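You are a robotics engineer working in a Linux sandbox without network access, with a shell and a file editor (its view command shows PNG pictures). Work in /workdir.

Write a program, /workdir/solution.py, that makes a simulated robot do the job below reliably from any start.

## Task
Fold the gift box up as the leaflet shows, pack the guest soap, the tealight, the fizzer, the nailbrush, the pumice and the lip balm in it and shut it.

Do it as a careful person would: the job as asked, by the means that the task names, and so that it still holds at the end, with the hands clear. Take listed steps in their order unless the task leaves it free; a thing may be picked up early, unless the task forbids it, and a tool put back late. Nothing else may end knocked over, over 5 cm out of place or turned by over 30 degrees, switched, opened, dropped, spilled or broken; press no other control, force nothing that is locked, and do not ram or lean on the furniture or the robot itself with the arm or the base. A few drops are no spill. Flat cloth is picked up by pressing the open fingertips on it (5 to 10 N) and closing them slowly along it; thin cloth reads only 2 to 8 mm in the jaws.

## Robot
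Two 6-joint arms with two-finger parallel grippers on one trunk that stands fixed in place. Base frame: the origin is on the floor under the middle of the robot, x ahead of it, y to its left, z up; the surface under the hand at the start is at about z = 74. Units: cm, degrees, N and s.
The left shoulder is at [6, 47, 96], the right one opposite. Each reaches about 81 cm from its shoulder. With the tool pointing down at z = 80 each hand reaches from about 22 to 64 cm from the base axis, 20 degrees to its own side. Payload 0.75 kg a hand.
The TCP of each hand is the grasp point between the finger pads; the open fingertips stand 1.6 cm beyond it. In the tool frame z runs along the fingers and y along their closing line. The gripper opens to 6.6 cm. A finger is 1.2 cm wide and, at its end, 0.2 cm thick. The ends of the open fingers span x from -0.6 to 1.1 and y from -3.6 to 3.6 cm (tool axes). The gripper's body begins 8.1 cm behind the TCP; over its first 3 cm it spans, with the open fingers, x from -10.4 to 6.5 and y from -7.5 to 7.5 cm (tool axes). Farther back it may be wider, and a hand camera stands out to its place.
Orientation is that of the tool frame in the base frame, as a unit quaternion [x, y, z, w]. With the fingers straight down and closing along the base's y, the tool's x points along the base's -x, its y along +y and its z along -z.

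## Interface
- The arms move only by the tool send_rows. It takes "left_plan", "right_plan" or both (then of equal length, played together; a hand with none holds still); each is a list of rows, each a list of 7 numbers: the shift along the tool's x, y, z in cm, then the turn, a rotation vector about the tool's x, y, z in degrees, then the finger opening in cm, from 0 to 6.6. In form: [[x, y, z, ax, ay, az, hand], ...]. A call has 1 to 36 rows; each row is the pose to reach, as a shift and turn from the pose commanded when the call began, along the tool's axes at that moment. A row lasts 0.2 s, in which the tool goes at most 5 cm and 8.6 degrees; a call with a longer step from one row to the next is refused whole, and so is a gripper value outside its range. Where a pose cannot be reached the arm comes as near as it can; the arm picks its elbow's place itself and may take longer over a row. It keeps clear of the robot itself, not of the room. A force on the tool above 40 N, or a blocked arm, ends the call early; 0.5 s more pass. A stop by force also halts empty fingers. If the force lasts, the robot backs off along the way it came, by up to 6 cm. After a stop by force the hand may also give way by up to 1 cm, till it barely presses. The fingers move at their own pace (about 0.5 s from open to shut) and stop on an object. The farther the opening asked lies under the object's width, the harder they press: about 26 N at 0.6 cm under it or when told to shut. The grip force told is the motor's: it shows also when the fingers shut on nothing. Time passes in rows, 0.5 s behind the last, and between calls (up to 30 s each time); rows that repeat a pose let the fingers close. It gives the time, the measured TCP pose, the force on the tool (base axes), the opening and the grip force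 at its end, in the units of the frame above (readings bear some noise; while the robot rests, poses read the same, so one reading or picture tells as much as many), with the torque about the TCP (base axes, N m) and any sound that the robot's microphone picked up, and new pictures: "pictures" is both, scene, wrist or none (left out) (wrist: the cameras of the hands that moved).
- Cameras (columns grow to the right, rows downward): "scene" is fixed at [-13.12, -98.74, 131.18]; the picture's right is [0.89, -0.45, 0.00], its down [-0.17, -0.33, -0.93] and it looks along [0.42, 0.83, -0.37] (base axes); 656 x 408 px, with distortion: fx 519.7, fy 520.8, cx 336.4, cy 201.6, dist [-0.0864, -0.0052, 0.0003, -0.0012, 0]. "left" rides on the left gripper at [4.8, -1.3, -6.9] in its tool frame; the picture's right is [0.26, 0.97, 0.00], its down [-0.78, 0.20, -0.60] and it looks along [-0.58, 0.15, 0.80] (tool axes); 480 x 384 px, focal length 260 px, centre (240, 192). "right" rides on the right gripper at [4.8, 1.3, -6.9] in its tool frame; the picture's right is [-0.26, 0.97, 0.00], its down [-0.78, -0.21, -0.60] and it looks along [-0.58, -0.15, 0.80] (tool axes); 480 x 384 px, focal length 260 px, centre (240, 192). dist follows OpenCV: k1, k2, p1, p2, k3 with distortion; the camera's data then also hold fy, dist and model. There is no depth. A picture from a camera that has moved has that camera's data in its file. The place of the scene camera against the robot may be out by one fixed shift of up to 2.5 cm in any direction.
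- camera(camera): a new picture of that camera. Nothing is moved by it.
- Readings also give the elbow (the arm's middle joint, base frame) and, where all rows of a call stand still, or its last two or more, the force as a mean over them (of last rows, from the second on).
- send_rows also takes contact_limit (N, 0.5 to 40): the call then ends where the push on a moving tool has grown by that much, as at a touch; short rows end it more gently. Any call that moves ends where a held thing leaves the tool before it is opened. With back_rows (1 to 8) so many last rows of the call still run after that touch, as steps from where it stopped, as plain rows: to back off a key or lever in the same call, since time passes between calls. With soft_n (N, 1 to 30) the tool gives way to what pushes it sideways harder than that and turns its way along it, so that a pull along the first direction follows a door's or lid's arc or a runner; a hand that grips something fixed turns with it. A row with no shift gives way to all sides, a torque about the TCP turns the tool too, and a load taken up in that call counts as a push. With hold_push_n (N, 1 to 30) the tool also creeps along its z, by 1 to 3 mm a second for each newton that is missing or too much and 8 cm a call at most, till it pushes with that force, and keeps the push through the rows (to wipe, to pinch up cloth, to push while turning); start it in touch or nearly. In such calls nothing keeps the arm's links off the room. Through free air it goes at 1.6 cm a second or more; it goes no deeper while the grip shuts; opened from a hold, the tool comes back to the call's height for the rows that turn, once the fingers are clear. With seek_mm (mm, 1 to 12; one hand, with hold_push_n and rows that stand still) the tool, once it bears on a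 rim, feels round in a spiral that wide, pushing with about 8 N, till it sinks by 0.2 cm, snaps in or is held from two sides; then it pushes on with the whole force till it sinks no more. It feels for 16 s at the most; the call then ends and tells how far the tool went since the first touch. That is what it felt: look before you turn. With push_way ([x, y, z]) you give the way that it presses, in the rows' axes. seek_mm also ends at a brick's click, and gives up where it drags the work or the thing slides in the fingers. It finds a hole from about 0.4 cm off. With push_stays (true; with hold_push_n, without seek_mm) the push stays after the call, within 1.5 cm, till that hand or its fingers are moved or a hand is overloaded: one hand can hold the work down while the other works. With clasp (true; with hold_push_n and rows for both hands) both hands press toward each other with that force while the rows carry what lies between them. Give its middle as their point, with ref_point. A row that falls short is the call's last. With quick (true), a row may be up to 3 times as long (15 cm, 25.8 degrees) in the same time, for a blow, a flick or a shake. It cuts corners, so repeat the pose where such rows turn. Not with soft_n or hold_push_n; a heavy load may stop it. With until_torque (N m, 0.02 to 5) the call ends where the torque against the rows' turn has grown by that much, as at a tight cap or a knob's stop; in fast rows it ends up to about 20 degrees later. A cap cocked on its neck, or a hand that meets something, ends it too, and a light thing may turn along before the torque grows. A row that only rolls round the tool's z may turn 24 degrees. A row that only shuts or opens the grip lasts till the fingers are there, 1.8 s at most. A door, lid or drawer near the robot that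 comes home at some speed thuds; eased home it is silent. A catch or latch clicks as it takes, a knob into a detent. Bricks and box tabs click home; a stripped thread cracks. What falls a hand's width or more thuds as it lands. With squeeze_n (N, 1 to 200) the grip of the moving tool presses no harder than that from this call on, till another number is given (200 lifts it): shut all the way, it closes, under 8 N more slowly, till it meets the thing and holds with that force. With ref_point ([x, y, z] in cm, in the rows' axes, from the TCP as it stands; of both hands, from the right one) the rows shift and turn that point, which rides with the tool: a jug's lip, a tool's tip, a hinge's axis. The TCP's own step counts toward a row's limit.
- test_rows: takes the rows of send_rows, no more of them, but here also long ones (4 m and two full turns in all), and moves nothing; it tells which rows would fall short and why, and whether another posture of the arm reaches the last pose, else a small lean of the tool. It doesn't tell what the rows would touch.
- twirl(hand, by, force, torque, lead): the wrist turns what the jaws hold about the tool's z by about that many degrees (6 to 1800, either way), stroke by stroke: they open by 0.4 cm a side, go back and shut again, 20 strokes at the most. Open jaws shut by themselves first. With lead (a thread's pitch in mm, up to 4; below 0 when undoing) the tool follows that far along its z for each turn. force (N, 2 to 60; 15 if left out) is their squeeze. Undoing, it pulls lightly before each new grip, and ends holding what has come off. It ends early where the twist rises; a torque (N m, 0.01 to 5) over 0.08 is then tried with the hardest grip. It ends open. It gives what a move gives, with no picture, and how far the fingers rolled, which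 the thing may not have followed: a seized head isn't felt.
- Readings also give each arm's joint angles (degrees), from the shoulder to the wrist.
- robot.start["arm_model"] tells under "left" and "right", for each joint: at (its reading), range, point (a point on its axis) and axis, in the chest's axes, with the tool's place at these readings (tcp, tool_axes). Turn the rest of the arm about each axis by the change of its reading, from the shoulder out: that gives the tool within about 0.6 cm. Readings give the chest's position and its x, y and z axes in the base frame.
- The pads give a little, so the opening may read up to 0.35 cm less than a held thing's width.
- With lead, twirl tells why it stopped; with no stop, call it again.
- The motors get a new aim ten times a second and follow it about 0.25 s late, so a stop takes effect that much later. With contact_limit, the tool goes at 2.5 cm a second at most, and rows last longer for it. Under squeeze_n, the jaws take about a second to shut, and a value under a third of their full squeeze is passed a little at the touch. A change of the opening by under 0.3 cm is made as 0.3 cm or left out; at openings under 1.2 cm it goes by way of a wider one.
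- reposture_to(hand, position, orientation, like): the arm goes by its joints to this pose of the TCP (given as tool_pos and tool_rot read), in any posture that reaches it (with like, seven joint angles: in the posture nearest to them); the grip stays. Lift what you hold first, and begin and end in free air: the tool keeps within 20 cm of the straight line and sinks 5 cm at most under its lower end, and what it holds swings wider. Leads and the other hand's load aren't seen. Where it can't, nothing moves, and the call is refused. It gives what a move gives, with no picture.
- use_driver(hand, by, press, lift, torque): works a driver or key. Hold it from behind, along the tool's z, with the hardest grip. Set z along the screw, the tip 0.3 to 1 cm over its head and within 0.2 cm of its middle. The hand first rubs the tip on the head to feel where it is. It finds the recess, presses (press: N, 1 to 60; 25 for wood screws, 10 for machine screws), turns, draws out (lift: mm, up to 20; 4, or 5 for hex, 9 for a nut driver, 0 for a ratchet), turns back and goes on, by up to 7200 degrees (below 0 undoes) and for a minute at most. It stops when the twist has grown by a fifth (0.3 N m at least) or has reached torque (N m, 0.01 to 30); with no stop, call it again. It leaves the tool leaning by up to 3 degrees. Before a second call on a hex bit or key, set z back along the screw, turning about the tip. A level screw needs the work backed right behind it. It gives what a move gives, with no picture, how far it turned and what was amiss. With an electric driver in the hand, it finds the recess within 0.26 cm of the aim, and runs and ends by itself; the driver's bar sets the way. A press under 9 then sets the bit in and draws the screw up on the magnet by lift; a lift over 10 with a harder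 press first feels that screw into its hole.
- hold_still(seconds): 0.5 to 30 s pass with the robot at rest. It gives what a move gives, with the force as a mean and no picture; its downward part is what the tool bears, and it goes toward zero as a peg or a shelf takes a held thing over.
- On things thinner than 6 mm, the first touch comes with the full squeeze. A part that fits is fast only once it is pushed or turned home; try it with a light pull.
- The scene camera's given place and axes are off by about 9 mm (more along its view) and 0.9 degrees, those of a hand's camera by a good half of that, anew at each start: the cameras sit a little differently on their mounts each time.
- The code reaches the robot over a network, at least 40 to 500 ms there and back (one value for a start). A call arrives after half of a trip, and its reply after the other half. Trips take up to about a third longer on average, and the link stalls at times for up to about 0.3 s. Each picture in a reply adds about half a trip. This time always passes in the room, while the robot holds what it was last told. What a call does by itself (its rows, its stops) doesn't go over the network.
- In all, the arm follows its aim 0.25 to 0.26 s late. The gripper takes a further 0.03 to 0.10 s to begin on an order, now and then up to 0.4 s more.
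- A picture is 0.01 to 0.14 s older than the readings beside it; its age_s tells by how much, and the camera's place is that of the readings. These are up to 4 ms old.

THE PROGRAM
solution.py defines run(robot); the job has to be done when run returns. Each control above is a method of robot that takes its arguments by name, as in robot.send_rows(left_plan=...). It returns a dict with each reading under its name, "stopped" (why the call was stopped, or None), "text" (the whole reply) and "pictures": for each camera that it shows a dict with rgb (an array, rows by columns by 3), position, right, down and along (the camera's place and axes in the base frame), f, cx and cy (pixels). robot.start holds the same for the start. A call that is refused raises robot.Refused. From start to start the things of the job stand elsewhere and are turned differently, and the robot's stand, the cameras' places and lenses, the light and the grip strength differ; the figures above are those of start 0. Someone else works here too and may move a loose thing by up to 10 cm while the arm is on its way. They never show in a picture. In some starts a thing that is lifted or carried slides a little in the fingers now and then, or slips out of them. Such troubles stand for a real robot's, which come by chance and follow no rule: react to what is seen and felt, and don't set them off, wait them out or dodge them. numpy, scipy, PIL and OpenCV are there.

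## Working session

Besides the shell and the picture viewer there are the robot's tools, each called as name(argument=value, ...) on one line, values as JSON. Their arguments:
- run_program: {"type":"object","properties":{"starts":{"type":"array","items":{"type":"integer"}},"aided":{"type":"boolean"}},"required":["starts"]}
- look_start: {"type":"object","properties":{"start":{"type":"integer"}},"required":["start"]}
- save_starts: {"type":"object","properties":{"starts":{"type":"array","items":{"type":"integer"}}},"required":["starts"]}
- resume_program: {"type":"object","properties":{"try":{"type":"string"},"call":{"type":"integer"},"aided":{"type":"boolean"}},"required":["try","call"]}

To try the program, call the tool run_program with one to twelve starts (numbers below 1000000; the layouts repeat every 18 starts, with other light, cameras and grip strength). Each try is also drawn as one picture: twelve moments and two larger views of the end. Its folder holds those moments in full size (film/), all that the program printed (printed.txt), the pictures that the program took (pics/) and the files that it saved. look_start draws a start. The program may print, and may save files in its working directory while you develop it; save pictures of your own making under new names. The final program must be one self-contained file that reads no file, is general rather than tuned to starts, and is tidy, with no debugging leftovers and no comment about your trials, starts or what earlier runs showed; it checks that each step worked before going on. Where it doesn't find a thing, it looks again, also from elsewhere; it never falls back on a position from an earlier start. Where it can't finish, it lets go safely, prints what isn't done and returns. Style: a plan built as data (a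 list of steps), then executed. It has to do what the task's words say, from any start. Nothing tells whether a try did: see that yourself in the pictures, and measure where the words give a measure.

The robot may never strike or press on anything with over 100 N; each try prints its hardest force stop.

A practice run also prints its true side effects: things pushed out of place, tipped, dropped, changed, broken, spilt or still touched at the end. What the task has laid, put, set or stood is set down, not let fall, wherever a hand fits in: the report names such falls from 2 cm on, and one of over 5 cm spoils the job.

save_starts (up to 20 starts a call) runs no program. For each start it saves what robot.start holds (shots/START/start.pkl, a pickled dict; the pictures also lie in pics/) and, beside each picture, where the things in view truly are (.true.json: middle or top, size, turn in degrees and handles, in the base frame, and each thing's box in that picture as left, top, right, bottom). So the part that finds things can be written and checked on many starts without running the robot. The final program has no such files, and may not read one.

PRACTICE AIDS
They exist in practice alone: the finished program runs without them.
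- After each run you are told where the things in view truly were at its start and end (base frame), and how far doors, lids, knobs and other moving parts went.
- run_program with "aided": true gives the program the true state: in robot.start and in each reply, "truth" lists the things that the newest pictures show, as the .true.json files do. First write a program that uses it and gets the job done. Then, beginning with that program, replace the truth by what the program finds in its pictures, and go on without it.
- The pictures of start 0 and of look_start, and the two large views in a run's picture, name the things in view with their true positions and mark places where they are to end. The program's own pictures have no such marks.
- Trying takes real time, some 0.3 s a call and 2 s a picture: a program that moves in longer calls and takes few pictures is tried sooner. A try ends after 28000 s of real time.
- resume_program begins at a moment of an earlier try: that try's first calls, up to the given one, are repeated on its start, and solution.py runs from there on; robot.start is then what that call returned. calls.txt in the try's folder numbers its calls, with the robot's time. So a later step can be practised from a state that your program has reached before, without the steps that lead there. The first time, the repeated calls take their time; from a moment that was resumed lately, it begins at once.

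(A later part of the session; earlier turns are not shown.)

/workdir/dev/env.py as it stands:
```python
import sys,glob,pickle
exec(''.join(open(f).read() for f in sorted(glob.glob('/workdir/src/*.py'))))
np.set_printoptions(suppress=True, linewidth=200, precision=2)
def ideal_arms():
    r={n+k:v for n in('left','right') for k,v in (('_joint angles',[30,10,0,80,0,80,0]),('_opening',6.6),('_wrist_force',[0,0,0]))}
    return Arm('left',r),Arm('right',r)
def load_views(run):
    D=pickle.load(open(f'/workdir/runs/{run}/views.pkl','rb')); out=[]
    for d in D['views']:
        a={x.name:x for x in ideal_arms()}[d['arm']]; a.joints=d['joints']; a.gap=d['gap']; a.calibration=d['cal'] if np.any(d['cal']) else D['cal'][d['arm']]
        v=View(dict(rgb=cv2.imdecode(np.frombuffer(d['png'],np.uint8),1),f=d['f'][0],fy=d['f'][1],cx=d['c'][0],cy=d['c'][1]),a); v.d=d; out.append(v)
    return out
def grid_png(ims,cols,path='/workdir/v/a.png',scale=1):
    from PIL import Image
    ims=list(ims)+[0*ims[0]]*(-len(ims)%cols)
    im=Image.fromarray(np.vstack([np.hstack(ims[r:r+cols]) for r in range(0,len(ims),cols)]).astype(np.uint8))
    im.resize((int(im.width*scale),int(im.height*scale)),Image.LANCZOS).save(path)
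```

```bash
cd /workdir && cat src/g_table.py src/j_work.py
```

```text
# ---------------------------------------------------------------- the table and the things on it

class Ware(NamedTuple):
    """A thing to pack: its size, the radius of its corners, the height of its straight sides, and how its
    middle looks against the table (redder, bluer, lighter, rougher)."""
    size: tuple
    corner: float
    sides: float
    looks: tuple

    @property
    def round(self):
        return 2 * self.corner >= self.size[0]

    def rim(self):
        """Points round it, seen from above, and the way out at each."""
        out = np.array([(cos(a), sin(a), 0) for a in np.arange(5, 360, 10.0)])
        core = vec(*self.size[:2], 0) / 2 - (self.corner, self.corner, 0)
        points = np.sign(out) * core + self.corner * out
        if self.round:
            return points, out
        flat = [(way * (core + self.corner) + t * core * (1 - np.abs(way)), way) for t in np.linspace(-0.9, 0.9, 7)
                for way in (vec(1, 0, 0), vec(-1, 0, 0), vec(0, 1, 0), vec(0, -1, 0))]
        return np.concatenate([np.array(flat).transpose(1, 0, 2), [points[4::9], out[4::9]]], 1)

    def block(self, place):
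        return vec(*place[:2], TABLE + self.size[2] / 2), rot_z(place[2]), vec(*self.size) / 2


WARES = {"guest soap": Ware((5.2, 3.5, 1.8), 0.6, 1.6, (0.03, 0.2, -0.03, 0.06)),
         "tealight": Ware((3.8, 3.8, 1.6), 1.9, 1.6, (0.07, -0.72, -0.01, 0.03)),
         "fizzer": Ware((4.0, 4.0, 1.8), 2.0, 1.7, (0.27, 0.21, -0.22, 0.02)),
         "nailbrush": Ware((5.4, 2.8, 1.9), 0.4, 0.8, (0.0, 0.0, -0.3, 0.13)),
         "pumice": Ware((5.0, 3.2, 1.8), 0.6, 1.6, (-0.01, 0.05, -0.28, 0.03)),
         "lip balm": Ware((4.0, 4.0, 1.8), 2.0, 1.7, (0.02, 0.1, -0.07, 0.09))}
CELL = 0.4


def traits(view):
    """How red, how blue, how light and how rough each pixel is."""
    red, green, blue = np.log(cv2.GaussianBlur(view.rgb.astype(np.float32), (0, 0), 0.7) + 6).transpose(2, 0, 1)
    rough = cv2.GaussianBlur((green - cv2.GaussianBlur(green, (0, 0), 2)) ** 2, (0, 0), 1.5)
    return red - green, blue - green, green, np.sqrt(np.maximum(rough, 0))


def disc_mean(image, known, inner, outer):
    """The mean of the known cells in a ring round each cell."""
    steps = np.arange(-12, 13) * CELL
    radius = np.hypot(*np.meshgrid(steps, steps))
    ring = ((radius >= inner) & (radius < outer)).astype(np.float32)
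    return cv2.filter2D(image * known, -1, ring) / np.maximum(cv2.filter2D(1.0 * known, -1, ring), 0.4 * ring.sum())


class Chart:
    """The table from above at some height, as views show it: each cell's traits against those of the bare table."""

    def __init__(self, views, height, edge):
        self.x, self.y = np.meshgrid(np.arange(14, 92, CELL), np.arange(-66, 66, CELL), indexing="ij")
        points = np.dstack([self.x, self.y, np.full(self.x.shape, TABLE + height)])
        total, weights = np.zeros((5, *self.x.shape)), np.zeros(self.x.shape)
        for view in views:
            pixels = view.project(points)
            steep = (view.camera[0][2] - TABLE) / np.linalg.norm(points - view.camera[0], axis=-1)
            shown = (view.lookup(view.hidden, pixels, 1.0) < 0.1) & (steep > 0.55)
            values = np.array([view.lookup(image, pixels) for image in (*traits(view), view.card)])
            bare = shown & (values[4] < 0.1) & (self.x > edge + 1) & (self.x < edge + 34)
            if bare.sum() > 200:
                total += (values - np.median(values[:, bare], 1)[:, None, None]) * shown * steep ** 3
                weights += shown * steep ** 3
        self.traits, self.known = total[:4] / np.maximum(weights, 1e-6), weights > 0
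        self.card = total[4] > 0.15 * weights

    def at(self, image, points):
        cells = (points[..., :2] - (self.x[0, 0], self.y[0, 0])) / CELL
        return map_coordinates(image, np.moveaxis(cells, -1, 0), order=1)

    def near_edge(self):
        """The x at which the table begins: the last line across that parts unlike looks all along."""
        free = self.known & ~self.card & (np.abs(self.y) < 45)
        steps = np.minimum(np.abs(self.traits[:3, 3:73] - self.traits[:3, :70]).T @ (15, 10, 3), 1).T
        lines = np.array([np.median(step[cells]) if cells.sum() > 40 else 0
                          for step, cells in zip(steps, free[3:] & free[:-3])])
        return self.x[np.flatnonzero(lines >= 0.7 * lines.max())[-1], 0] + CELL / 2

    def leaflet(self, edge):
        """The leaflet as a block that leans back: the best straight foot line with white paper behind it."""
        paper = np.clip(self.traits[1] / 0.08, 0, 1)
        along = np.linspace(-20, 20, 21)
        x, y = (part.ravel() for part in np.meshgrid(np.arange(edge + 25, 90, CELL), np.arange(-35, 36, 1.0)))
        best = -np.inf, None
        for angle in range(-24, 25, 2):
            def mean(behind, offsets):
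                ways = np.array([(behind, offset, 0) for offset in offsets]) @ rot_z(angle).T
                return self.at(paper, np.column_stack([x, y])[:, None] + ways[:, :2]).mean(1)

            score = mean(1, along) + mean(2.5, along) - mean(-0.7, along) - mean(-2, along) - 0.2 * mean(1, (-23, 23))
            best = max(best, (score.max(), (x[score.argmax()], y[score.argmax()], angle)), key=lambda option: option[0])
        x, y, angle = best[1]
        axes = rot_z(angle) @ rot_y(30)
        return vec(x, y, TABLE) + axes @ (9, 0, 16), axes, vec(9.3, 21.6, 17)

    def spots(self, edge, blocks):
        """The cells in the middle of small things on the table, clear of some blocks, how well each stands out,
        and how it looks."""
        points = np.dstack([self.x, self.y, np.full(self.x.shape, TABLE + 0.2)])
        free = self.known & ~self.card & (self.x > edge + 0.5) & (distance(points, blocks) > 0.5)
        own = np.array([image - cv2.resize(median_filter((image * free)[1::3, 1::3], 9), image.shape[::-1])
                        for image in self.traits])
        odd = np.minimum(np.linalg.norm(own.T / (0.06, 0.07, 0.3, 0.08), axis=-1), 1).T
        clear = disc_mean(odd, free, 0, 1.9) - disc_mean(odd, free, 3.2, 4.4)
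        chosen = (clear > 0.25) & (disc_mean(1.0 * free, free | True, 0, 1.5) > 0.7) & (np.abs(self.y) < 59) & (self.x < 82)
        return points[chosen], clear[chosen], np.array([disc_mean(image, free, 0, 1.5)[chosen] for image in own]).T


def find_wares(views, names, edge, blocks, trust=1.0):
    """The places of those of some things that views show on the table, clear of some blocks.
    With less trust in their looks, they are known more by their shape."""
    points, clear, looks = Chart(views, 1.6, edge).spots(edge, blocks)
    options = []
    for name in names:
        own = np.array(WARES[name].looks)
        scatter = vec(0.02, 0.02, 0.1, 0.025) + vec(0.2, 0.2, 0, 0.3) * np.abs(own)
        costs = trust * np.linalg.norm((looks - own) / scatter, axis=1) + 4 * (0.8 - clear)
        for _ in range(3):
            if costs.min(initial=np.inf) > 4.5:
                break
            point = points[costs.argmin()]
            view = max(views, key=lambda v: v.fitness(point))
            place, share = fit_ware(view, WARES[name], point, 1.4)
            options.append((costs.min() + 10 * (0.9 - share), name, place))
            costs[np.linalg.norm(points - point, axis=1) < 3] = np.inf
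    found = {}
    for cost, name, place in sorted(options, key=lambda option: option[0]):
        if cost < 4.5 and name not in found and all(np.hypot(*(place - p)[:2]) > 2.5 for p in found.values()):
            found[name] = place
    return found


def covered(view, points):
    """How surely a view shows something else than card round each point, from -1 to 1."""
    disc = np.array([(r * cos(a), r * sin(a), 0) for r in (0.6, 1.2) for a in range(0, 360, 45)])
    return -view.lookup(view.evidence, view.project(points[..., None, :] + disc)).mean(-1)


def find_inside(view, name, box, blocks):
    """The place of a thing that a view shows on the floor of the box, clear of some blocks."""
    cells = np.array([box.point(x, y, CARD + 1.6) for x in np.arange(-7.5, 7.6, 0.5) for y in np.arange(-5, 6.1, 0.5)])
    cells = cells[(distance(cells, blocks) > 1.2) & (covered(view, cells) > 0.85)]
    return {name: fit_ware(view, WARES[name], np.median(cells, 0), 1.4, TABLE + CARD)[0]} if len(cells) else {}


def fit_ware(view, ware, near, reach, floor=TABLE):
    """The place of a thing, within reach of a guess, at which its edges show best, and the share of them that do."""
    slopes = np.array([np.gradient(image * weight) for image, weight in zip(traits(view), (3, 3, 1))])
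    tensor = [cv2.GaussianBlur(np.sum(slopes[:, i] * slopes[:, k], 0), (0, 0), 0.8) for i, k in ((1, 1), (0, 1), (0, 0))]
    rim, out = ware.rim()

    def shown(centres, angle):
        points, ways = rim @ rot_z(angle).T + (*centres.mean(0), floor), out @ rot_z(angle).T
        front = np.sum(ways * (view.camera[0] - points), 1) > 0.15 * (view.camera[0][2] - floor)
        points = np.concatenate([points + ware.sides * UP, points[front] + 0.15 * UP])
        ways = np.concatenate([ways, ways[front]])
        u, v = view.across(points, ways, np.cross(UP, ways))[1].T
        pixels = view.project(points + np.pad(centres - centres.mean(0), ((0, 0), (0, 1)))[:, None])
        xx, xy, yy = (view.lookup(part, pixels) for part in tensor)
        square = np.sqrt(np.maximum((xx - yy) * (u * u - v * v) + 4 * xy * u * v, 0))
        free = view.lookup(view.hidden, pixels, 1.0) < 0.1
        return np.sum(np.tanh(square / 0.06) * free, 1) / np.maximum(free.sum(1), 0.6 * len(points))

    place, share = vec(*near[:2], 0), 0.0
    for span, step, spin in ((reach, 0.2, np.arange(0, 180, 10)), (0.21, 0.07, np.arange(-7.5, 8, 2.5))):
        centres = place[:2] + np.array(list(product(np.arange(-span, span + 0.01, step), repeat=2)))
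        angles = [0.0] if ware.round else place[2] + spin
        shares = np.array([shown(centres, angle) for angle in angles])
        i, k = np.unravel_index(shares.argmax(), shares.shape)
        place, share = vec(*centres[k], angles[i]), shares[i, k]
    return place, share


# ---------------------------------------------------------------- moving among the things on the table

HOME = vec(25, -5, 90, 0, 80, 0)
MOST_FORCE = 38
UNCHARTED = vec(72, 0, 88), np.eye(3), vec(14, 40, 14)


class Bench:
    """Both hands at the box: what is known of the table, and the moves that all steps are made of."""

    def __init__(self, hands):
        self.hands = hands
        self.box = None
        self.doubts = dict.fromkeys(PANELS, 0.0)
        self.edge = 38.0
        self.leaflet = UNCHARTED
        self.wares = {}
        self.packed = {}
        self.holder = None
        self.depth = dict.fromkeys(hands.arms, 0.0)
        self.turned, self.tried = None, []

    def things(self, without=None):
        """What stands on the table beside the box, as blocks."""
        return [self.leaflet] + [WARES[name].block(place) for name, place in self.wares.items() if name != without]

    def blocks(self, spare=0.0):
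        return [(middle, axes, half + spare) for middle, axes, half in self.box.blocks() + self.things()]

    # ------------------------------------------------------------ through free air

    def leg(self, arm, begin, end, opening, blocks, want=1.5):
        """A course with some room between two postures, with the shoulder raised as far as it has to be, or None."""
        times = np.linspace(0, 1, 17)
        for lift in (0, 5, 12, 22, 32):
            course = begin + np.outer(times, end - begin) - np.outer(lift * np.sin(np.pi * times), (0, 1, 0, 0, 0, 0))
            tips, rots = map(np.array, zip(*map(arm.pose, course)))
            free = np.min([*room(tips, rots, opening, blocks), apart(tips, rots, opening, self.hands.other(arm))], 0)
            if np.all(free > np.minimum(want, np.minimum(free[0] + 4 * times, free[-1] + 4 - 4 * times)) - 0.05):
                return course

    def route(self, arm, q, opening, spare, want=1.5):
        """Rows that take an arm through free air to these readings, or None; the fingers move in the middle of the way."""
        blocks = self.blocks(spare)

        def ways_out(joints, gap):
            """Courses that lead from a posture into freer air."""
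            yield [joints[None]]
            tip, rot = arm.pose(joints)
            for way in (6 * UP, -7 * rot[:, 2], 6 * UP - 8 * rot[:, 2], 14 * UP, 16 * UP - 12 * rot[:, 2],
                        vec(6, 0, 12), vec(8, -8 * arm.sign, 8), vec(-5, -8 * arm.sign, 14)):
                there, margin = arm.reach(tip + way, rot)
                first = self.leg(arm, joints, there, gap, blocks, want) if margin > 0 else None
                if first is not None:
                    yield [first]
                    second = self.leg(arm, there, np.append(HOME[:5], there[5]), gap, blocks)
                    if second is not None:
                        yield [first, second]

        ends = [], []
        for options in zip_longest(ways_out(arm.aim, arm.opening), ways_out(q, opening)):
            for side, option in enumerate(options):
                if option is None:
                    continue
                ends[side].append(option)
                for out, back in product(*([option] if k == side else ends[k] for k in (0, 1))):
                    middle = self.leg(arm, out[-1][-1], back[-1][-1], max(opening, arm.opening), blocks)
                    if middle is not None:
                        parts = ([(course, arm.opening) for course in out] + [(middle, opening)]
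                                 + [(course[::-1], opening) for course in back[::-1]])
                        return [row for course, gap in parts if len(course) > 1
                                for row in self.hands.follow(arm, course, gap)]
        return self.route(arm, q, opening, spare, want - 0.7) if want > 0.5 else None

    def play(self, plans, rest=0, **options):
        if not self.hands.play(plans, rest, **options):
            raise Failed(self.hands.reply["stopped"] or "a hand fell short of its path")

    def travel(self, arm, q, opening, spare=0.0, picture=False):
        """Take an arm to these readings; the other one makes way unless it holds the box."""
        if self.holder and self.holder[0] is arm:
            self.let_go()
        self.hands.anchor(arm)
        rows, other = self.route(arm, q, opening, spare), self.hands.other(arm)
        if rows is None and not self.holder:
            self.hands.anchor(other)
            self.play({other: self.route(other, np.append(HOME[:5], other.aim[5]), other.opening, spare)})
            rows = self.route(arm, q, opening, spare)
        if rows is None:
            raise Failed("the %s hand finds no free way" % arm.name)
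        self.play({arm: rows}, 2 * picture, pictures="wrist" if picture else None)

    def park(self, arm):
        if np.abs(arm.aim - HOME)[:5].max() > 1:
            self.travel(arm, np.append(HOME[:5], arm.aim[5]), arm.opening)

    def withdraw(self, arm):
        """Open the fingers on what they hold and lift the hand out, the way that has the most room."""
        wanted = min(arm.gap + 1, WIDE_OPEN) if self.packed else WIDE_OPEN
        opening = max(arm.opening, wanted if arm.gap > 0.12 else 0)
        tip, rot = arm.pose()
        options = [(sum(min(room(tip + share * way, rot, opening, self.blocks())) for share in (0.3, 0.6, 1)), k, way)
                   for k, way in enumerate((6 * UP, -6 * rot[:, 2], 4 * UP - 3 * rot[:, 2], *(4 * UP + 3 * np.cross(UP, w)
                                            for w in (rot[:, 0], -rot[:, 0], rot[:, 1], -rot[:, 1]))))
                   if arm.reach(tip + way, rot)[1] > 0]
        arm.steady = False
        if options and min(room(tip, rot, opening, self.blocks())) < 3:
            self.hands.move(arm, [(tip, rot, opening)] * 3 + [(tip + max(options)[2], rot)], 5, squeeze_n=200)

    def recover(self):
        """Bring both hands into free air, the holding one last."""
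        arms = sorted(self.hands.arms, key=lambda arm: arm.steady)
        self.holder, self.depth = None, dict.fromkeys(arms, 0.0)
        for move, arm in product((self.withdraw, self.park), arms):
            with suppress(Failed, self.hands.robot.Refused):
                move(arm)

    # ------------------------------------------------------------ keeping the box in sight

    def expect(self, angles, doubt):
        self.box = self.box.bent(angles)
        self.doubts |= dict.fromkeys(angles, doubt)

    def glance(self, arm, search=False):
        """Follow the box in the picture that an arm's camera has now. Says whether it fits."""
        view = self.hands.view(arm)
        box, doubts, share = track(view, self.box, self.doubts, 0.7)
        if share < 0.5 and search:
            place = match_box(view.card_map(), self.box, view.camera[0], 13, 45)
            box, doubts, share = track(view, self.box.at(place), self.doubts, 1.2)
        if share >= 0.5:
            self.box, self.doubts = box, {name: doubt and max(doubt, 2.0) for name, doubt in doubts.items()}
        return share >= 0.5

    def look(self, *panels, busy=None):
        """Look at the box, from elsewhere if need be, till it is made out and the angles of some panels are known."""
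        arms = [arm for arm in self.hands.arms if arm is not busy and not arm.steady]
        used = []
        for _ in range(4):
            targets = np.concatenate([self.box.corners(name) for name in ("base", *panels)])
            options = []
            for arm in arms:
                q, eyes, seen = vantages(arm, self.hands.other(arm), targets, self.blocks(), (25, 32, 39))
                worth = seen.mean(1) - 0.002 * np.abs(q - arm.aim).max(1)
                for name in panels:
                    sight = self.box.on(name, PANELS[name].length) - eyes
                    worth += 15 * np.abs(sight @ self.box.frame(name)[1][:, 0]) / np.sum(sight ** 2, 1) / len(panels)
                for eye in used:
                    worth -= np.exp(-np.linalg.norm(eyes - eye, axis=1) / 10)
                options += [(worth.max(), arm, q[worth.argmax()], eyes[worth.argmax()])] if len(q) else []
            if not options:
                break
            _, arm, q, eye = max(options, key=lambda option: option[0])
            used.append(eye)
            self.travel(arm, q, WIDE_OPEN, picture=True)
            if self.glance(arm, search=True) and all(self.doubts[name] < 5 for name in panels):
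                return
        raise Failed("the box is not made out")

    def arrive(self, arm, stroke, turn_of_hand):
        """Take a hand to the start of a stroke, and make sure that the box still lies where it did."""
        planned = self.box.place
        self.enter(arm, stroke, turn_of_hand, picture=True)
        if not self.glance(arm):
            self.look()
            self.check_place(planned)
            if not self.holder:
                self.park(self.hands.other(arm))
            self.enter(arm, stroke, turn_of_hand)
        self.check_place(planned)

    def check_place(self, planned):
        if np.linalg.norm(wrap(self.box.place - planned) / (1.5, 1.5, 8)) > 1:
            raise Failed("the box has moved")

    def scout(self, arm, targets, count, ranges):
        """Views from which an arm's camera covers some points of the table."""
        q, _, seen = vantages(arm, self.hands.other(arm), targets, self.blocks(), ranges)
        wanted = np.ones(len(targets))
        for _ in range(min(count, len(q))):
            k = (seen @ wanted / len(targets) - 0.0006 * np.abs(q - arm.aim).max(1)).argmax()
            self.travel(arm, q[k], WIDE_OPEN, picture=True)
            wanted[seen[k]] *= 0.2
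            seen[np.abs(q - q[k]).max(1) < 25] = False
            yield self.hands.view(arm)

    # ------------------------------------------------------------ in touch

    def aim(self, arm, stroke, turn_of_hand, touch):
        tip, rot = stroke.pose(touch, turn_of_hand)
        return *arm.pressing(tip + self.depth[arm] * UP, rot, touch.force), touch.opening

    def run(self, arm, stroke, turn_of_hand, touches, speed=5.0, rest=1, **options):
        """Play touches of a stroke, while the holding hand leans against their level push."""
        plans = {arm: []}
        for touch in touches:
            rows = self.hands.line(arm, [self.aim(arm, stroke, turn_of_hand, touch)], speed, (plans[arm] or [None])[-1])
            plans[arm] += rows
            if self.holder and self.holder[0] is not arm:
                other, hold, held = self.holder
                press = hold.touches[-1]
                press = press._replace(force=press.force - touch.force * (0.6, 0.6, 0))
                begin = plans[other][-1][0] if plans.setdefault(other, []) else other.aim
                end = other.reach(*self.aim(other, hold, held, press)[:2])[0]
                plans[other] += [(begin + (end - begin) * (k + 1) / len(rows), other.opening) for k in range(len(rows))]
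        self.play({mover: rows for mover, rows in plans.items()
                   if mover is arm or max(np.abs(q - mover.aim).max() for q, _ in rows) > 0.15}, rest, **options)

    def miss(self, arm, stroke, touch):
        """How far the fingertip is from where a touch wants it."""
        tip, rot = arm.pose()
        return tip - self.depth[arm] * UP - stroke.pose(touch, touch.pitch.T @ rot)[0]

    def steps_to(self, arm, stroke, turn_of_hand, touch):
        """Touches that lead to one in steps so short that the robot is not stopped if the fingertip cannot follow."""
        shares = np.linspace(0, 1, 11)
        for _ in range(4):
            step = self.aim(arm, stroke, turn_of_hand, touch)[0] - arm.goal[0]
            forces = np.outer(shares, np.linalg.solve(arm.softness(), step)) - arm.force
            share = shares[np.linalg.norm(forces, axis=1) < MOST_FORCE].max(initial=0)
            if share:
                yield touch._replace(point=touch.point - (1 - share) * step)
            if share in (0, 1):
                return

    def drive(self, arm, stroke, turn_of_hand, touches):
        """Play touches one by one and adapt the push so that the fingertip keeps up."""
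        extra = 0.0
        for k, touch in enumerate(touches + touches[-1:] * 7):
            for part in self.steps_to(arm, stroke, turn_of_hand, touch.harder(extra)):
                self.run(arm, stroke, turn_of_hand, [part], 6.0, 0)
            way = unit(touch.force)
            lag = -self.miss(arm, stroke, touch) @ way
            extra = np.clip(extra + 0.6 * lag / (way @ arm.softness() @ way), -0.7 * np.linalg.norm(touch.force), 14)
            if k >= len(touches) - 1 and lag < 0.25:
                break

    def run_both(self, workers, pairs):
        """Play pairs of touches with both arms, each with its stroke and its hand's turn."""
        plans = {arm: [(arm.aim, 0)] for arm, _, _ in workers}
        for pair in pairs:
            for (arm, stroke, turn_of_hand), touch in zip(workers, pair):
                end = arm.reach(*self.aim(arm, stroke, turn_of_hand, touch)[:2])[0]
                plans[arm] += [(q, 0) for q in np.linspace(plans[arm][-1][0], end, 4)[1:]]
        self.play(plans, 1)

    def enter(self, arm, stroke, turn_of_hand, **options):
        first = stroke.touches[0]
        self.travel(arm, arm.reach(*stroke.pose(first, turn_of_hand))[0], first.opening, **options)

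    def let_go(self):
        """The holding hand leaves the box."""
        if self.holder:
            arm, hold, turn_of_hand = self.holder
            self.park(self.hands.other(arm))
            arm.steady, self.holder = False, None
            self.run(arm, hold, turn_of_hand, [hold.touches[-2], hold.touches[-3], hold.touches[1]], 8, 0)
        self.depth = dict.fromkeys(self.hands.arms, 0.0)

    # ------------------------------------------------------------ bringing the box to where the hands can work

    def can_go(self, place):
        """Whether the box stays on the table and off the other things, at a place and on its way there."""
        rim = (edge_points(self.box, np.arange(0, len(EDGE_POINTS), 4))[0] - self.box.point(0, 0))
        step = vec(*(place - self.box.place)[:2], wrap(place[2] - self.box.place[2]))
        gaps = [distance(rim @ rot_z(share * step[2]).T + self.box.point(0, 0) + share * step * (1, 1, 0),
                         self.things()).min() for share in np.linspace(0, 1, 7)]
        return place[0] > self.edge + 6.5 and min(gaps) >= min(gaps[0], 1.0)

    def ferry(self, place):
        """The best worth, arm, stroke and turn of the hand with which the box is taken to a place."""
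        sides = [side for side in ("right side", "left side") if self.box.angles[side] > 75]
        options = [(0.0, None, None, None)]
        for arm, stroke in product(self.hands.arms, [carrying(self.box, side, place) for side in sides]
                                   or [sliding(self.box, place)]):
            turns, worth = rank(arm, stroke, self.things())
            options += [(worth[0], arm, stroke, turns[0])] if len(turns) else []
        return max(options, key=lambda option: option[0])

    def station(self, worth_at, liked):
        """A place that the box can be taken to, near a liked one, that is worth more than the present one, or None.
        The liked one is given for a lid toward the robot's right."""
        here, flat = self.box.place, max(self.box.angles["right side"], self.box.angles["left side"]) <= 75
        places = np.array(list(product(np.arange(34, 52, 1.5), np.arange(-15, 16, 2.5), np.arange(140, 221, 10.0))))
        costs = np.linalg.norm((places - liked) / (2, 5, 12), axis=1)
        if cos(here[2]) > 0:
            places = places * (1, -1, -1) + (0, 0, 180)
        if flat:
            costs[np.abs(wrap(places[:, 2] - here[2])) > np.abs(wrap(places[:, 2] - here[2])).min()] = np.inf
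            places[:, 2] = here[2]
        costs += 0.3 * np.linalg.norm(wrap(places - here) / (2, 5, 12), axis=1)
        costs[np.linalg.norm(wrap(places - here) / (1, 1, 5), axis=1) < 1] = np.inf
        best, tried = (worth_at(self.box) + 0.03, None), 0
        while best[0] < 0.33 and tried < 40 and np.isfinite(costs.min()):
            place = places[costs.argmin()]
            costs[costs.argmin()] = np.inf
            if self.can_go(place):
                tried += 1
                worth = worth_at(self.box.at(place))
                if worth > best[0] and self.ferry(place)[0] > 0.1:
                    best = worth, place
                costs += (0.8 if worth < 0.1 else 0.2) * np.exp(-np.sum((wrap(places - place) / (2, 5, 12)) ** 2, 1))
        return best[1]

    def shift(self, place):
        _, arm, stroke, turn_of_hand = self.ferry(place)
        self.park(self.hands.other(arm))
        self.arrive(arm, stroke, turn_of_hand)
        touches = stroke.touches[1:]
        self.run(arm, stroke, turn_of_hand, touches[:1], 8, 1)
        self.run(arm, stroke, turn_of_hand, touches[1:2], 8, 0)
        self.run(arm, stroke, turn_of_hand, touches[2:3], 3, 3)
        begin = arm.pose()[0]
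        try:
            self.run(arm, stroke, turn_of_hand, touches[3:-2], 4, 2)
        finally:
            done = np.linalg.norm(arm.pose()[0] - begin) / (np.linalg.norm(touches[-3].point - touches[2].point) + 1e-6)
            self.box = self.box.at(place if done > 0.8 else self.box.place + done * wrap(place - self.box.place))
        self.run(arm, stroke, turn_of_hand, touches[-2:-1], 3, 2)
        self.run(arm, stroke, turn_of_hand, touches[-1:], 8, 0)
        self.look()

    def settle(self, worth_at, liked):
        """Leave the box where it is if the place is worth enough, else take it to a better one."""
        self.let_go()
        for enough in (0.25, 0.15, 0.1):
            place = None if worth_at(self.box) >= enough else self.station(worth_at, liked)
            if place is None:
                return
            self.shift(place)

    def prepare(self, make, liked):
        """Bring the box to where the stroke and a hold that make gives can be done, put the hold on and bring the
        working hand to its start. Gives that arm and its turn, which is unlike those that failed at this step."""
        @cache
        def shared(box):
            work, holds = make(box)
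            if work is None:
                return 0, None
            fresh = np.ones(len(work.turns), bool)
            for failed in self.tried:
                fresh &= np.einsum("nij,ij->n", work.turns, rot_z(box.place[2]) @ failed) < 1 + 2 * cos(12)
            work = work._replace(turns=work.turns[fresh])
            holds = [hold for hold in holds if hold.touches[-1].point[0] > self.edge + 1]
            return *cast(self.hands.arms, work, holds, self.things()), work

        self.settle(lambda box: shared(box)[0], liked)
        if shared(self.box)[1] is None:
            self.tried = []
            raise Failed("no way is found for the hands")
        _, arm, turn_of_hand, held, hold, work = shared(self.box)
        other = self.hands.other(arm)
        self.turned = rot_z(-self.box.place[2]) @ turn_of_hand
        self.park(arm)
        self.arrive(other, hold, held)
        shift = self.box.point(0, 0) - hold.touches[0].box.point(0, 0)
        hold = hold._replace(touches=[touch._replace(point=touch.point + shift) for touch in hold.touches])
        self.run(other, hold, held, hold.touches[1:2] * 2 + hold.touches[-3:-2], 10)
        self.run(other, hold, held, hold.touches[-2:], 3)
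        self.holder, other.steady, other.drag = (other, hold, held), True, np.zeros(6)
        self.run(other, hold, held, hold.touches[-1:], rest=0)
        self.arrive(arm, work, turn_of_hand)
        return arm, turn_of_hand
```

```bash
cd /workdir && ls runs/065_start77 | head -50; cat runs/065_start77/printed.txt | tail -30; grep -n "DROP\|STEP\|step" runs/065_start77/log.txt | cut -c1-200 | tail -40
```

```text
calls.txt
ck_0.pkl
ck_1.pkl
ck_10.pkl
ck_11.pkl
ck_12.pkl
ck_13.pkl
ck_14.pkl
ck_15.pkl
ck_16.pkl
ck_2.pkl
ck_3.pkl
ck_4.pkl
ck_5.pkl
ck_6.pkl
ck_7.pkl
ck_8.pkl
ck_9.pkl
film
film.png
log.pkl
log.txt
pics
printed.txt
solution.py
views.pkl
444 pack the lip balm: the lip balm is not in the fingers.
451 pack the lip balm: the lip balm is not in the fingers.
458 pack the lip balm: the lip balm is not in the fingers.
465 pack the lip balm: the lip balm is not in the fingers.
reached step 16, call 467, t 1238, real 3690
2:19 53 == step 0 fold up the near side
27:62 148 == step 1 fold up the far side
49:94 218 == step 2 turn in the left front ear
54:105 254 == step 3 turn in the right front ear
62:126 312 == step 4 roll the front wall over and lock it
120:170 426 == step 5 turn in the left back ear
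125:182 466 == step 6 turn in the right back ear
130:193 502 == step 7 fold the far wing of the lid
153:230 600 == step 8 fold the flap of the lid
172:257 675 == step 9 fold the near wing of the lid
194:298 780 == step 10 raise the back wall
203:323 849 == step 11 pack the guest soap
209:335 881 == step 12 pack the tealight
212:342 901 DROP tealight 0.75 hand [ 2.3 -4.5  8.8] now [ 2.2 -4.4  1.1]
221:355 929 == step 13 pack the fizzer
224:362 950 DROP fizzer 0.6 hand [-7.7 -4.4  8.5] now [-4.8 -4.   1.2]
234:376 981 == step 14 pack the nailbrush
244:396 1032 == step 15 pack the pumice
248:403 1051 DROP pumice 0.35 hand [-12.   13.5  26.5] now [-13.6   6.    0.9]
262:426 1105 == step 16 pack the lip balm
```

```bash
cd /workdir && sed -n '255,300p' runs/065_start77/log.txt | cut -c1-220; ls runs/065_start77/pics | tail -30; cat dev/ov.py | head -40
```

```text
415 1077 sight #104 pumice False [ 48.88 -21.09   0.  ] [ 50.5 -13.6 120.7]
416 1080 sight #105 pumice True [ 50.33 -13.73 122.5 ] [ 50.5 -13.6 120.7]
417 1083 sight #106 pumice True [ 50.2  -13.67 122.5 ] [ 50.5 -13.6 120.7]
420 1091 gap 3.14 of 3.2
422 1096 glance r #107 [np.float64(0.91)]  err [-0.1 -0.2 -0.4] |  BAD WT 89/80 IW 89/99
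423 1100 gap 3.14 of 3.2
426 1105 glance r #108 [np.float64(0.97)]  err [-0.1 -0.1 -0.1] |  BAD WT 89/80 IW 89/99
426 1105 == step 16 pack the lip balm
427 1110 sight #110 lip balm True [ 30.   -33.33   0.  ] [ 30.3 -33.5  53.7]
430 1121 gap 4.90 of 4.0
430 1121 ## Trying to pack the lip balm: the lip balm is not in the fingers.
433 1129 glance r* #111 [np.float64(0.68)]  err [ 0.  -0.3 -0.3] |  BAD WT 89/80
434 1133 sight #112 lip balm True [ 30.   -33.33   0.  ] [ 30.3 -33.5  53.7]
437 1144 gap 5.64 of 4.0
437 1144 ## Trying to pack the lip balm: the lip balm is not in the fingers.
440 1151 glance r* #113 [np.float64(0.68)]  err [ 0.1 -0.3 -0.4] |  BAD WT 89/80
441 1155 sight #114 lip balm True [ 29.93 -33.4    0.  ] [ 30.3 -33.5  53.7]
444 1166 gap 5.57 of 4.0
444 1166 ## Trying to pack the lip balm: the lip balm is not in the fingers.
447 1173 glance r* #115 [np.float64(0.69)]  err [ 0.1 -0.3 -0.5] |  BAD WT 89/80
448 1177 sight #116 lip balm True [ 30.   -33.33   0.  ] [ 30.3 -33.5  53.7]
451 1188 gap 5.95 of 4.0
451 1188 ## Trying to pack the lip balm: the lip balm is not in the fingers.
454 1196 glance r* #117 [np.float64(0.7)]  err [ 0.  -0.3 -0.4] |  BAD WT 89/80
455 1200 sight #118 lip balm True [ 29.93 -33.4    0.  ] [ 30.3 -33.5  53.7]
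458 1210 gap 5.45 of 4.0
458 1210 ## Trying to pack the lip balm: the lip balm is not in the fingers.
461 1218 glance r* #119 [np.float64(0.7)]  err [-0.  -0.3 -0.3] |  BAD WT 89/80
462 1222 sight #120 lip balm True [ 30.   -33.33   0.  ] [ 30.3 -33.5  53.7]
465 1233 gap 6.31 of 4.0
465 1233 ## Trying to pack the lip balm: the lip balm is not in the fingers.
462_right.json
462_right.png
463_right.json
463_right.png
468_right.json
468_right.png
472_right.json
472_right.png
473_right.json
473_right.png
480_right.json
480_right.png
481_right.json
481_right.png
487_right.json
487_right.png
488_right.json
488_right.png
495_right.json
495_right.png
496_right.json
496_right.png
502_right.json
502_right.png
503_right.json
503_right.png
509_right.json
509_right.png
510_right.json
510_right.png
exec(open('/workdir/dev/env.py').read())
def tname(p): return 'gift box '*0+p.replace(' wing',' lid wing').replace('flap','lid flap')
def truth_box(v):
    T=v.d['truth']; g=T['gift box']
    return Box(vec(*g['centre'][:2],g['yaw'])+v.d['off'],{p:T[tname(p)]['now'] for p in PANELS if 'now' in T.get(tname(p),{})})
def draw(v,box,col=(255,0,0),im=None,s=1):
    im=cv2.resize(v.rgb,None,fx=s,fy=s,interpolation=cv2.INTER_CUBIC) if im is None else im
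    if box is not None:
        _,px,_=outline(v,box,np.arange(len(EDGE_POINTS)),v.camera)
        for p in px: cv2.circle(im,tuple(np.round(p*s-0.5).astype(int)),1,col,-1)
    return im
if __name__=='__main__':
    ims=[]
    cachev={}
    for a in sys.argv[1:]:
        run,ks=a.split(':')
        V=cachev.setdefault(run,None) or load_views(run); cachev[run]=V
        for k in ks.split(','):
            v=V[int(k)]; im=draw(v,None)
            cv2.putText(im,run[-7:]+' #'+k,(5,14),0,0.5,(255,255,0),1); ims.append(im)
    grid_png(ims,3)
```

View /workdir/runs/065_start77/film.png

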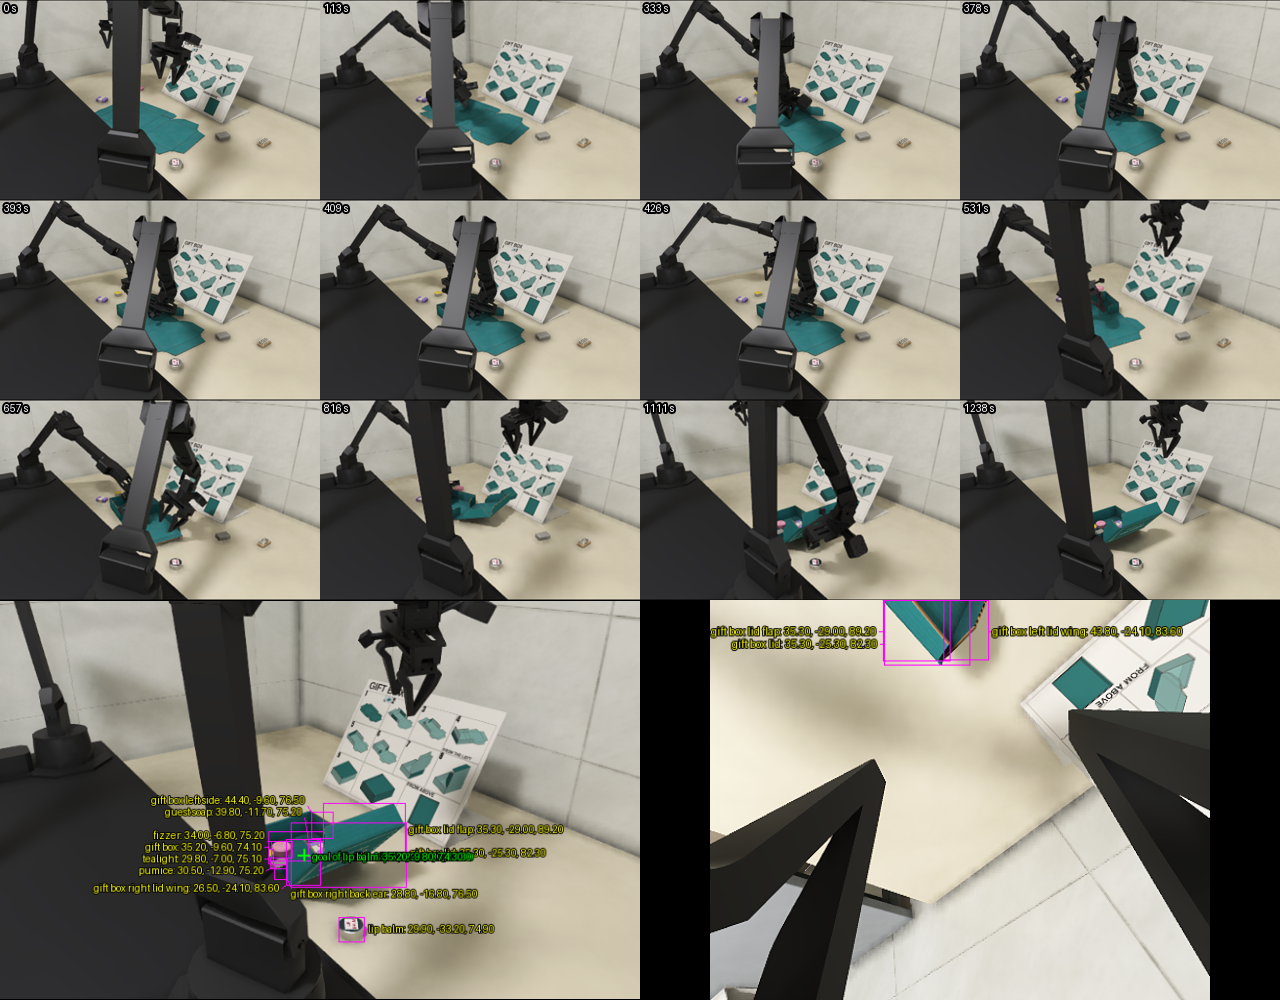

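```bash
cd /workdir && tail -50 runs/065_start77/calls.txt | cut -c1-250; cat dev/harness.py | head -120
```

```text
418 1084.5 s send_rows
419 1086.8 s send_rows
420 1091.2 s send_rows
421 1093.0 s send_rows
422 1096.5 s send_rows
423 1099.8 s send_rows
424 1101.3 s send_rows
425 1103.3 s send_rows
426 1105.1 s send_rows
427 1110.5 s send_rows
428 1111.7 s send_rows
429 1114.1 s send_rows
430 1121.3 s send_rows
431 1124.0 s send_rows
432 1126.6 s send_rows
433 1129.0 s send_rows
434 1132.9 s send_rows
435 1134.1 s send_rows
436 1136.5 s send_rows
437 1143.6 s send_rows
438 1146.2 s send_rows
439 1148.8 s send_rows
440 1151.2 s send_rows
441 1155.0 s send_rows
442 1156.2 s send_rows
443 1158.6 s send_rows
444 1165.7 s send_rows
445 1168.3 s send_rows
446 1170.8 s send_rows
447 1173.3 s send_rows
448 1177.2 s send_rows
449 1178.4 s send_rows
450 1180.7 s send_rows
451 1187.9 s send_rows
452 1190.5 s send_rows
453 1193.0 s send_rows
454 1195.5 s send_rows
455 1199.5 s send_rows
456 1200.7 s send_rows
457 1203.0 s send_rows
458 1210.2 s send_rows
459 1212.9 s send_rows
460 1215.5 s send_rows
461 1217.9 s send_rows
462 1221.8 s send_rows
463 1223.0 s send_rows
464 1225.4 s send_rows
465 1232.6 s send_rows
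466 1235.2 s send_rows
467 1237.7 s send_rows
import pickle, base64, zlib, time, traceback, builtins
np.set_printoptions(suppress=True, linewidth=200, precision=2)
LOG=[]; VIEWS=[]; OFF=np.zeros(3); ASSIST=False; UNTIL=None; STEPS=None; BRIEF=[]; STEP=-1; SPY=()
def note(*a): LOG.append('%d %.0f '%(REC.n,REC.t)+' '.join(map(str,a)))
def print(*a): note('##',*a); BRIEF.append('%d '%REC.n+' '.join(map(str,a)).replace('Trying to ','')[:110])
def tname(p): return p.replace(' wing',' lid wing').replace('flap','lid flap')
ab=lambda k:''.join(w[0] for w in k.split()).upper() if ' ' in k else k
class Rec:
    def __init__(s, robot, n0=0):
        s.robot=robot; s.start=robot.start; s.Refused=robot.Refused; s.log=[]; s.n=n0; s.truth={}; s.fresh={}; s.hands=None; s.t=0; s._old={}
        s.eat(robot.start)
    def eat(s, r):
        s.t=r.get('time',s.t)
        if r.get('truth') and r.get('pictures'):
            s.fresh={t['name'].replace('gift box ',''):t for t in r['truth']}; s.truth.update(s.fresh)
    def __getattr__(s, k):
        f=getattr(s.robot,k)
        def g(**kw):
            spy=k=='send_rows' and STEP in SPY
            if spy: kw['pictures']='both'
            try: r=f(**kw)
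            except s.Refused as e: note('REFUSED',k,e); raise
            s.n+=1; s.eat(r)
            e=dict(n=s.n,call=k,kw=kw,reply={a:b for a,b in r.items() if a not in('pictures','truth')},pics=list(r.get('pictures',{})))
            if s.hands is not None: e['arms']={a.name:dict(aim=a.aim.copy(),cal=a.calibration.copy(),drag=a.drag.copy()) for a in s.hands.arms}
            s.log.append(e)
            x=[l for l in r.get('text','').split('\n') if l and (not l.startswith(('left','right','time','chest','taken','stops so','stopped')) or 'reach' in l)]
            if r.get('stopped') or x: note('!!',(r.get('stopped') or '')[:90],x)
            if spy and s.hands is not None: note('spy',s.news(),s.where())
            return r
        return g
    def where(s):
        t=s.truth.get('gift box')
        if not t: return ''
        p=vec(*t['centre'][:2],t['yaw'])+OFF; R=rot_z(p[2])
        return 'box %s '%p.round(1)+' '.join('%s %s F%s'%(a.name[0],((a.pose(np.array(s.log[-1]['reply'][a.name+'_joint angles'])[[0,1,3,4,5,6]])[0]-vec(*p[:2],74))@R).round(1),(np.array(s.log[-1]['reply'][a.name+'_wrist_force'])@R).round()) for a in s.hands.arms)
    def news(s):
        now={ab(k):'%.0f'%(t['now']+0.01) for k,t in sorted(s.fresh.items()) if 'now' in t}
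        out=' '.join('%s=%s'%(k,v) for k,v in now.items() if abs(float(s._old.get(k,0))-float(v))>0.9); s._old.update(now); return out
def true_box(b):
    t=REC.fresh.get('gift box'); place=vec(*t['centre'][:2],t['yaw'])+OFF if t else None
    return place,{p:REC.fresh[tname(p)]['now'] for p in PANELS if 'now' in REC.fresh.get(tname(p),{})}
_view=Hands.view
def _logged(self,arm):
    v=_view(self,arm)
    VIEWS.append(dict(n=REC.n,arm=arm.name,joints=arm.joints.copy(),gap=arm.gap,cal=arm.calibration.copy(),png=cv2.imencode('.png',v.rgb)[1].tobytes(),f=v.focal,c=v.centre,truth=dict(REC.truth),fresh=list(REC.fresh),off=OFF.copy(),other=self.other(arm).joints.copy()))
    return v
Hands.view=_logged
_track=track; SHARES=[]
def track(*a):
    r=_track(*a); SHARES.append(round(r[2],2)); return r
_glance=Bench.glance
def glance(b,arm,search=False):
    before=b.box; doubts=dict(b.doubts); SHARES.clear(); ok=_glance(b,arm,search)
    VIEWS[-1].update(prior=(before.place,before.angles,doubts),post=(b.box.place,b.box.angles,dict(b.doubts)),search=search)
    place,ang=true_box(b); s='glance %s%s #%d %s'%(arm.name[0],'*'*search,len(VIEWS)-1,SHARES)
    s+=' '+' '.join('%s=%.0f~%.0f'%(ab(p),b.box.angles[p],b.doubts[p]) for p in PANELS if doubts[p]>4 or abs(b.box.angles[p]-before.angles[p])>3)
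    if place is not None:
        e=wrap(b.box.place-place); bad={p:a for p,a in ang.items() if abs(a-b.box.angles[p])>5}
        s+=' err %s | %s'%(e.round(1),REC.news())
        if bad: s+=' BAD '+' '.join('%s %.0f/%.0f'%(ab(p),b.box.angles[p],a) for p,a in bad.items())
        if ASSIST:
            if np.hypot(*e[:2])>0.7 or abs(e[2])>2.5: b.box=b.box.at(place); s+=' SETPLACE'
            bad|={p:a for p,a in ang.items() if b.doubts[p]>4.9}
            b.box=b.box.bent(bad); b.doubts|={p:2.0 for p in bad}; ok=True
    else: s+=' at %s'%b.box.place.round(1)
    note(s); return ok
Bench.glance=glance
_shift=Bench.shift
def shift(b,place): note('shift',b.box.place.round(1),'->',place.round(1)); _shift(b,place)
Bench.shift=shift
_prep=Bench.prepare
def prepare(b,make,liked):
    arm,T=_prep(b,make,liked); note('prepared',arm.name,'q',arm.aim.round(),'hold',b.holder[0].aim.round()); return arm,T
Bench.prepare=prepare
_miss=Bench.miss
def miss(b,arm,stroke,touch):
    m=_miss(b,arm,stroke,touch); note('   miss',(m@rot_z(b.box.place[2])).round(2),'F',(arm.force@rot_z(b.box.place[2])).round()); return m
Bench.miss=miss
_sight=sight_ware
def sight_ware(b,views,name,*a):
    r=_sight(b,views,name,*a); t=REC.fresh.get(name); VIEWS[-1]['ware']=name
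    note('sight #%d'%(len(VIEWS)-1),name,r,b.wares.get(name),t and (vec(*t['centre'][:2],t['yaw'])+OFF).round(1)); return r
_held=Haul.held_by
def held_by(h,arm): note('gap %.2f of %.1f'%(arm.gap,h.width)); return _held(h,arm)
Haul.held_by=held_by
def checkpoint(b,name,index):
    h=b.holder and (b.hands.arms.index(b.holder[0]),[(t.point,t.force) for t in b.holder[1].touches],tuple(b.holder[1][1:]),b.holder[2])
    st=dict(n=REC.n,arms=[dict(a.__dict__) for a in b.hands.arms],place=b.box.place,angles=b.box.angles,holder=h,depth=list(b.depth.values()),off=OFF.copy(),index=index,first=FIRST,
        rest={k:v for k,v in b.__dict__.items() if k not in('hands','box','holder','depth')})
    pickle.dump(st,open('ck_%s.pkl'%name,'wb'))
def begin(robot):
    global REC,FIRST
    sts=[pickle.loads(zlib.decompress(base64.b64decode(s))) for s in STATE]
    now=np.array([np.array(robot.start[n+'_joint angles'])[[0,1,3,4,5,6]] for n in('left','right')])
    st=min(sts,key=lambda s:np.abs(np.array([a['joints'] for a in s['arms']])-now).sum()) if sts and robot.start['time']>1 else None
    REC=Rec(robot,st['n'] if st else 0); hands=Hands(REC); REC.hands=hands; b=Bench(hands)
    if st:
        for a,d in zip(hands.arms,st['arms']): a.__dict__.update(d)
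        b.__dict__.update(st['rest']); b.box=Box(st['place'],st['angles']); b.depth=dict(zip(hands.arms,st['depth'])); OFF[:]=st['off']; FIRST=st['first']
        if st['holder']:
            i,t,rest,held=st['holder']; b.holder=hands.arms[i],Stroke([Touch(p,b.box,f) for p,f in t],*rest),held
    return b,st
def save(b):
    pickle.dump(REC.log,open('log.pkl','wb')); open('log.txt','w').write('\n'.join(LOG)+'\n')
    pickle.dump(dict(views=VIEWS,cal={a.name:a.calibration for a in b.hands.arms}),open('views.pkl','wb'))
    builtins.print('\n'.join(BRIEF[-5:]))
def run(robot):
    global FIRST,STEP
    t0=time.time(); b,st=begin(robot); k=-1
    try:
        if not st:
            if not attempt(b,Step('find',chart_table)): return
            FIRST=b.box.place; VIEWS[0]['place']=FIRST; g=REC.truth.get('gift box')
            if g: OFF[:]=wrap(FIRST-vec(*g['centre'][:2],g['yaw']))
            note('charted',FIRST,'off',OFF,'edge',b.edge,'leaflet',b.leaflet[0],{n[:3]:p.round(1).tolist() for n,p in b.wares.items()})
        plan=make_plan(Box(FIRST))
        for k in range(st['index'] if st else 0,min(st['index']+STEPS,len(plan)) if st and STEPS else UNTIL or len(plan)):
            STEP=k; checkpoint(b,str(k),k); note('== step',k,plan[k].what)
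            if not attempt(b,plan[k],TRIES): break
```

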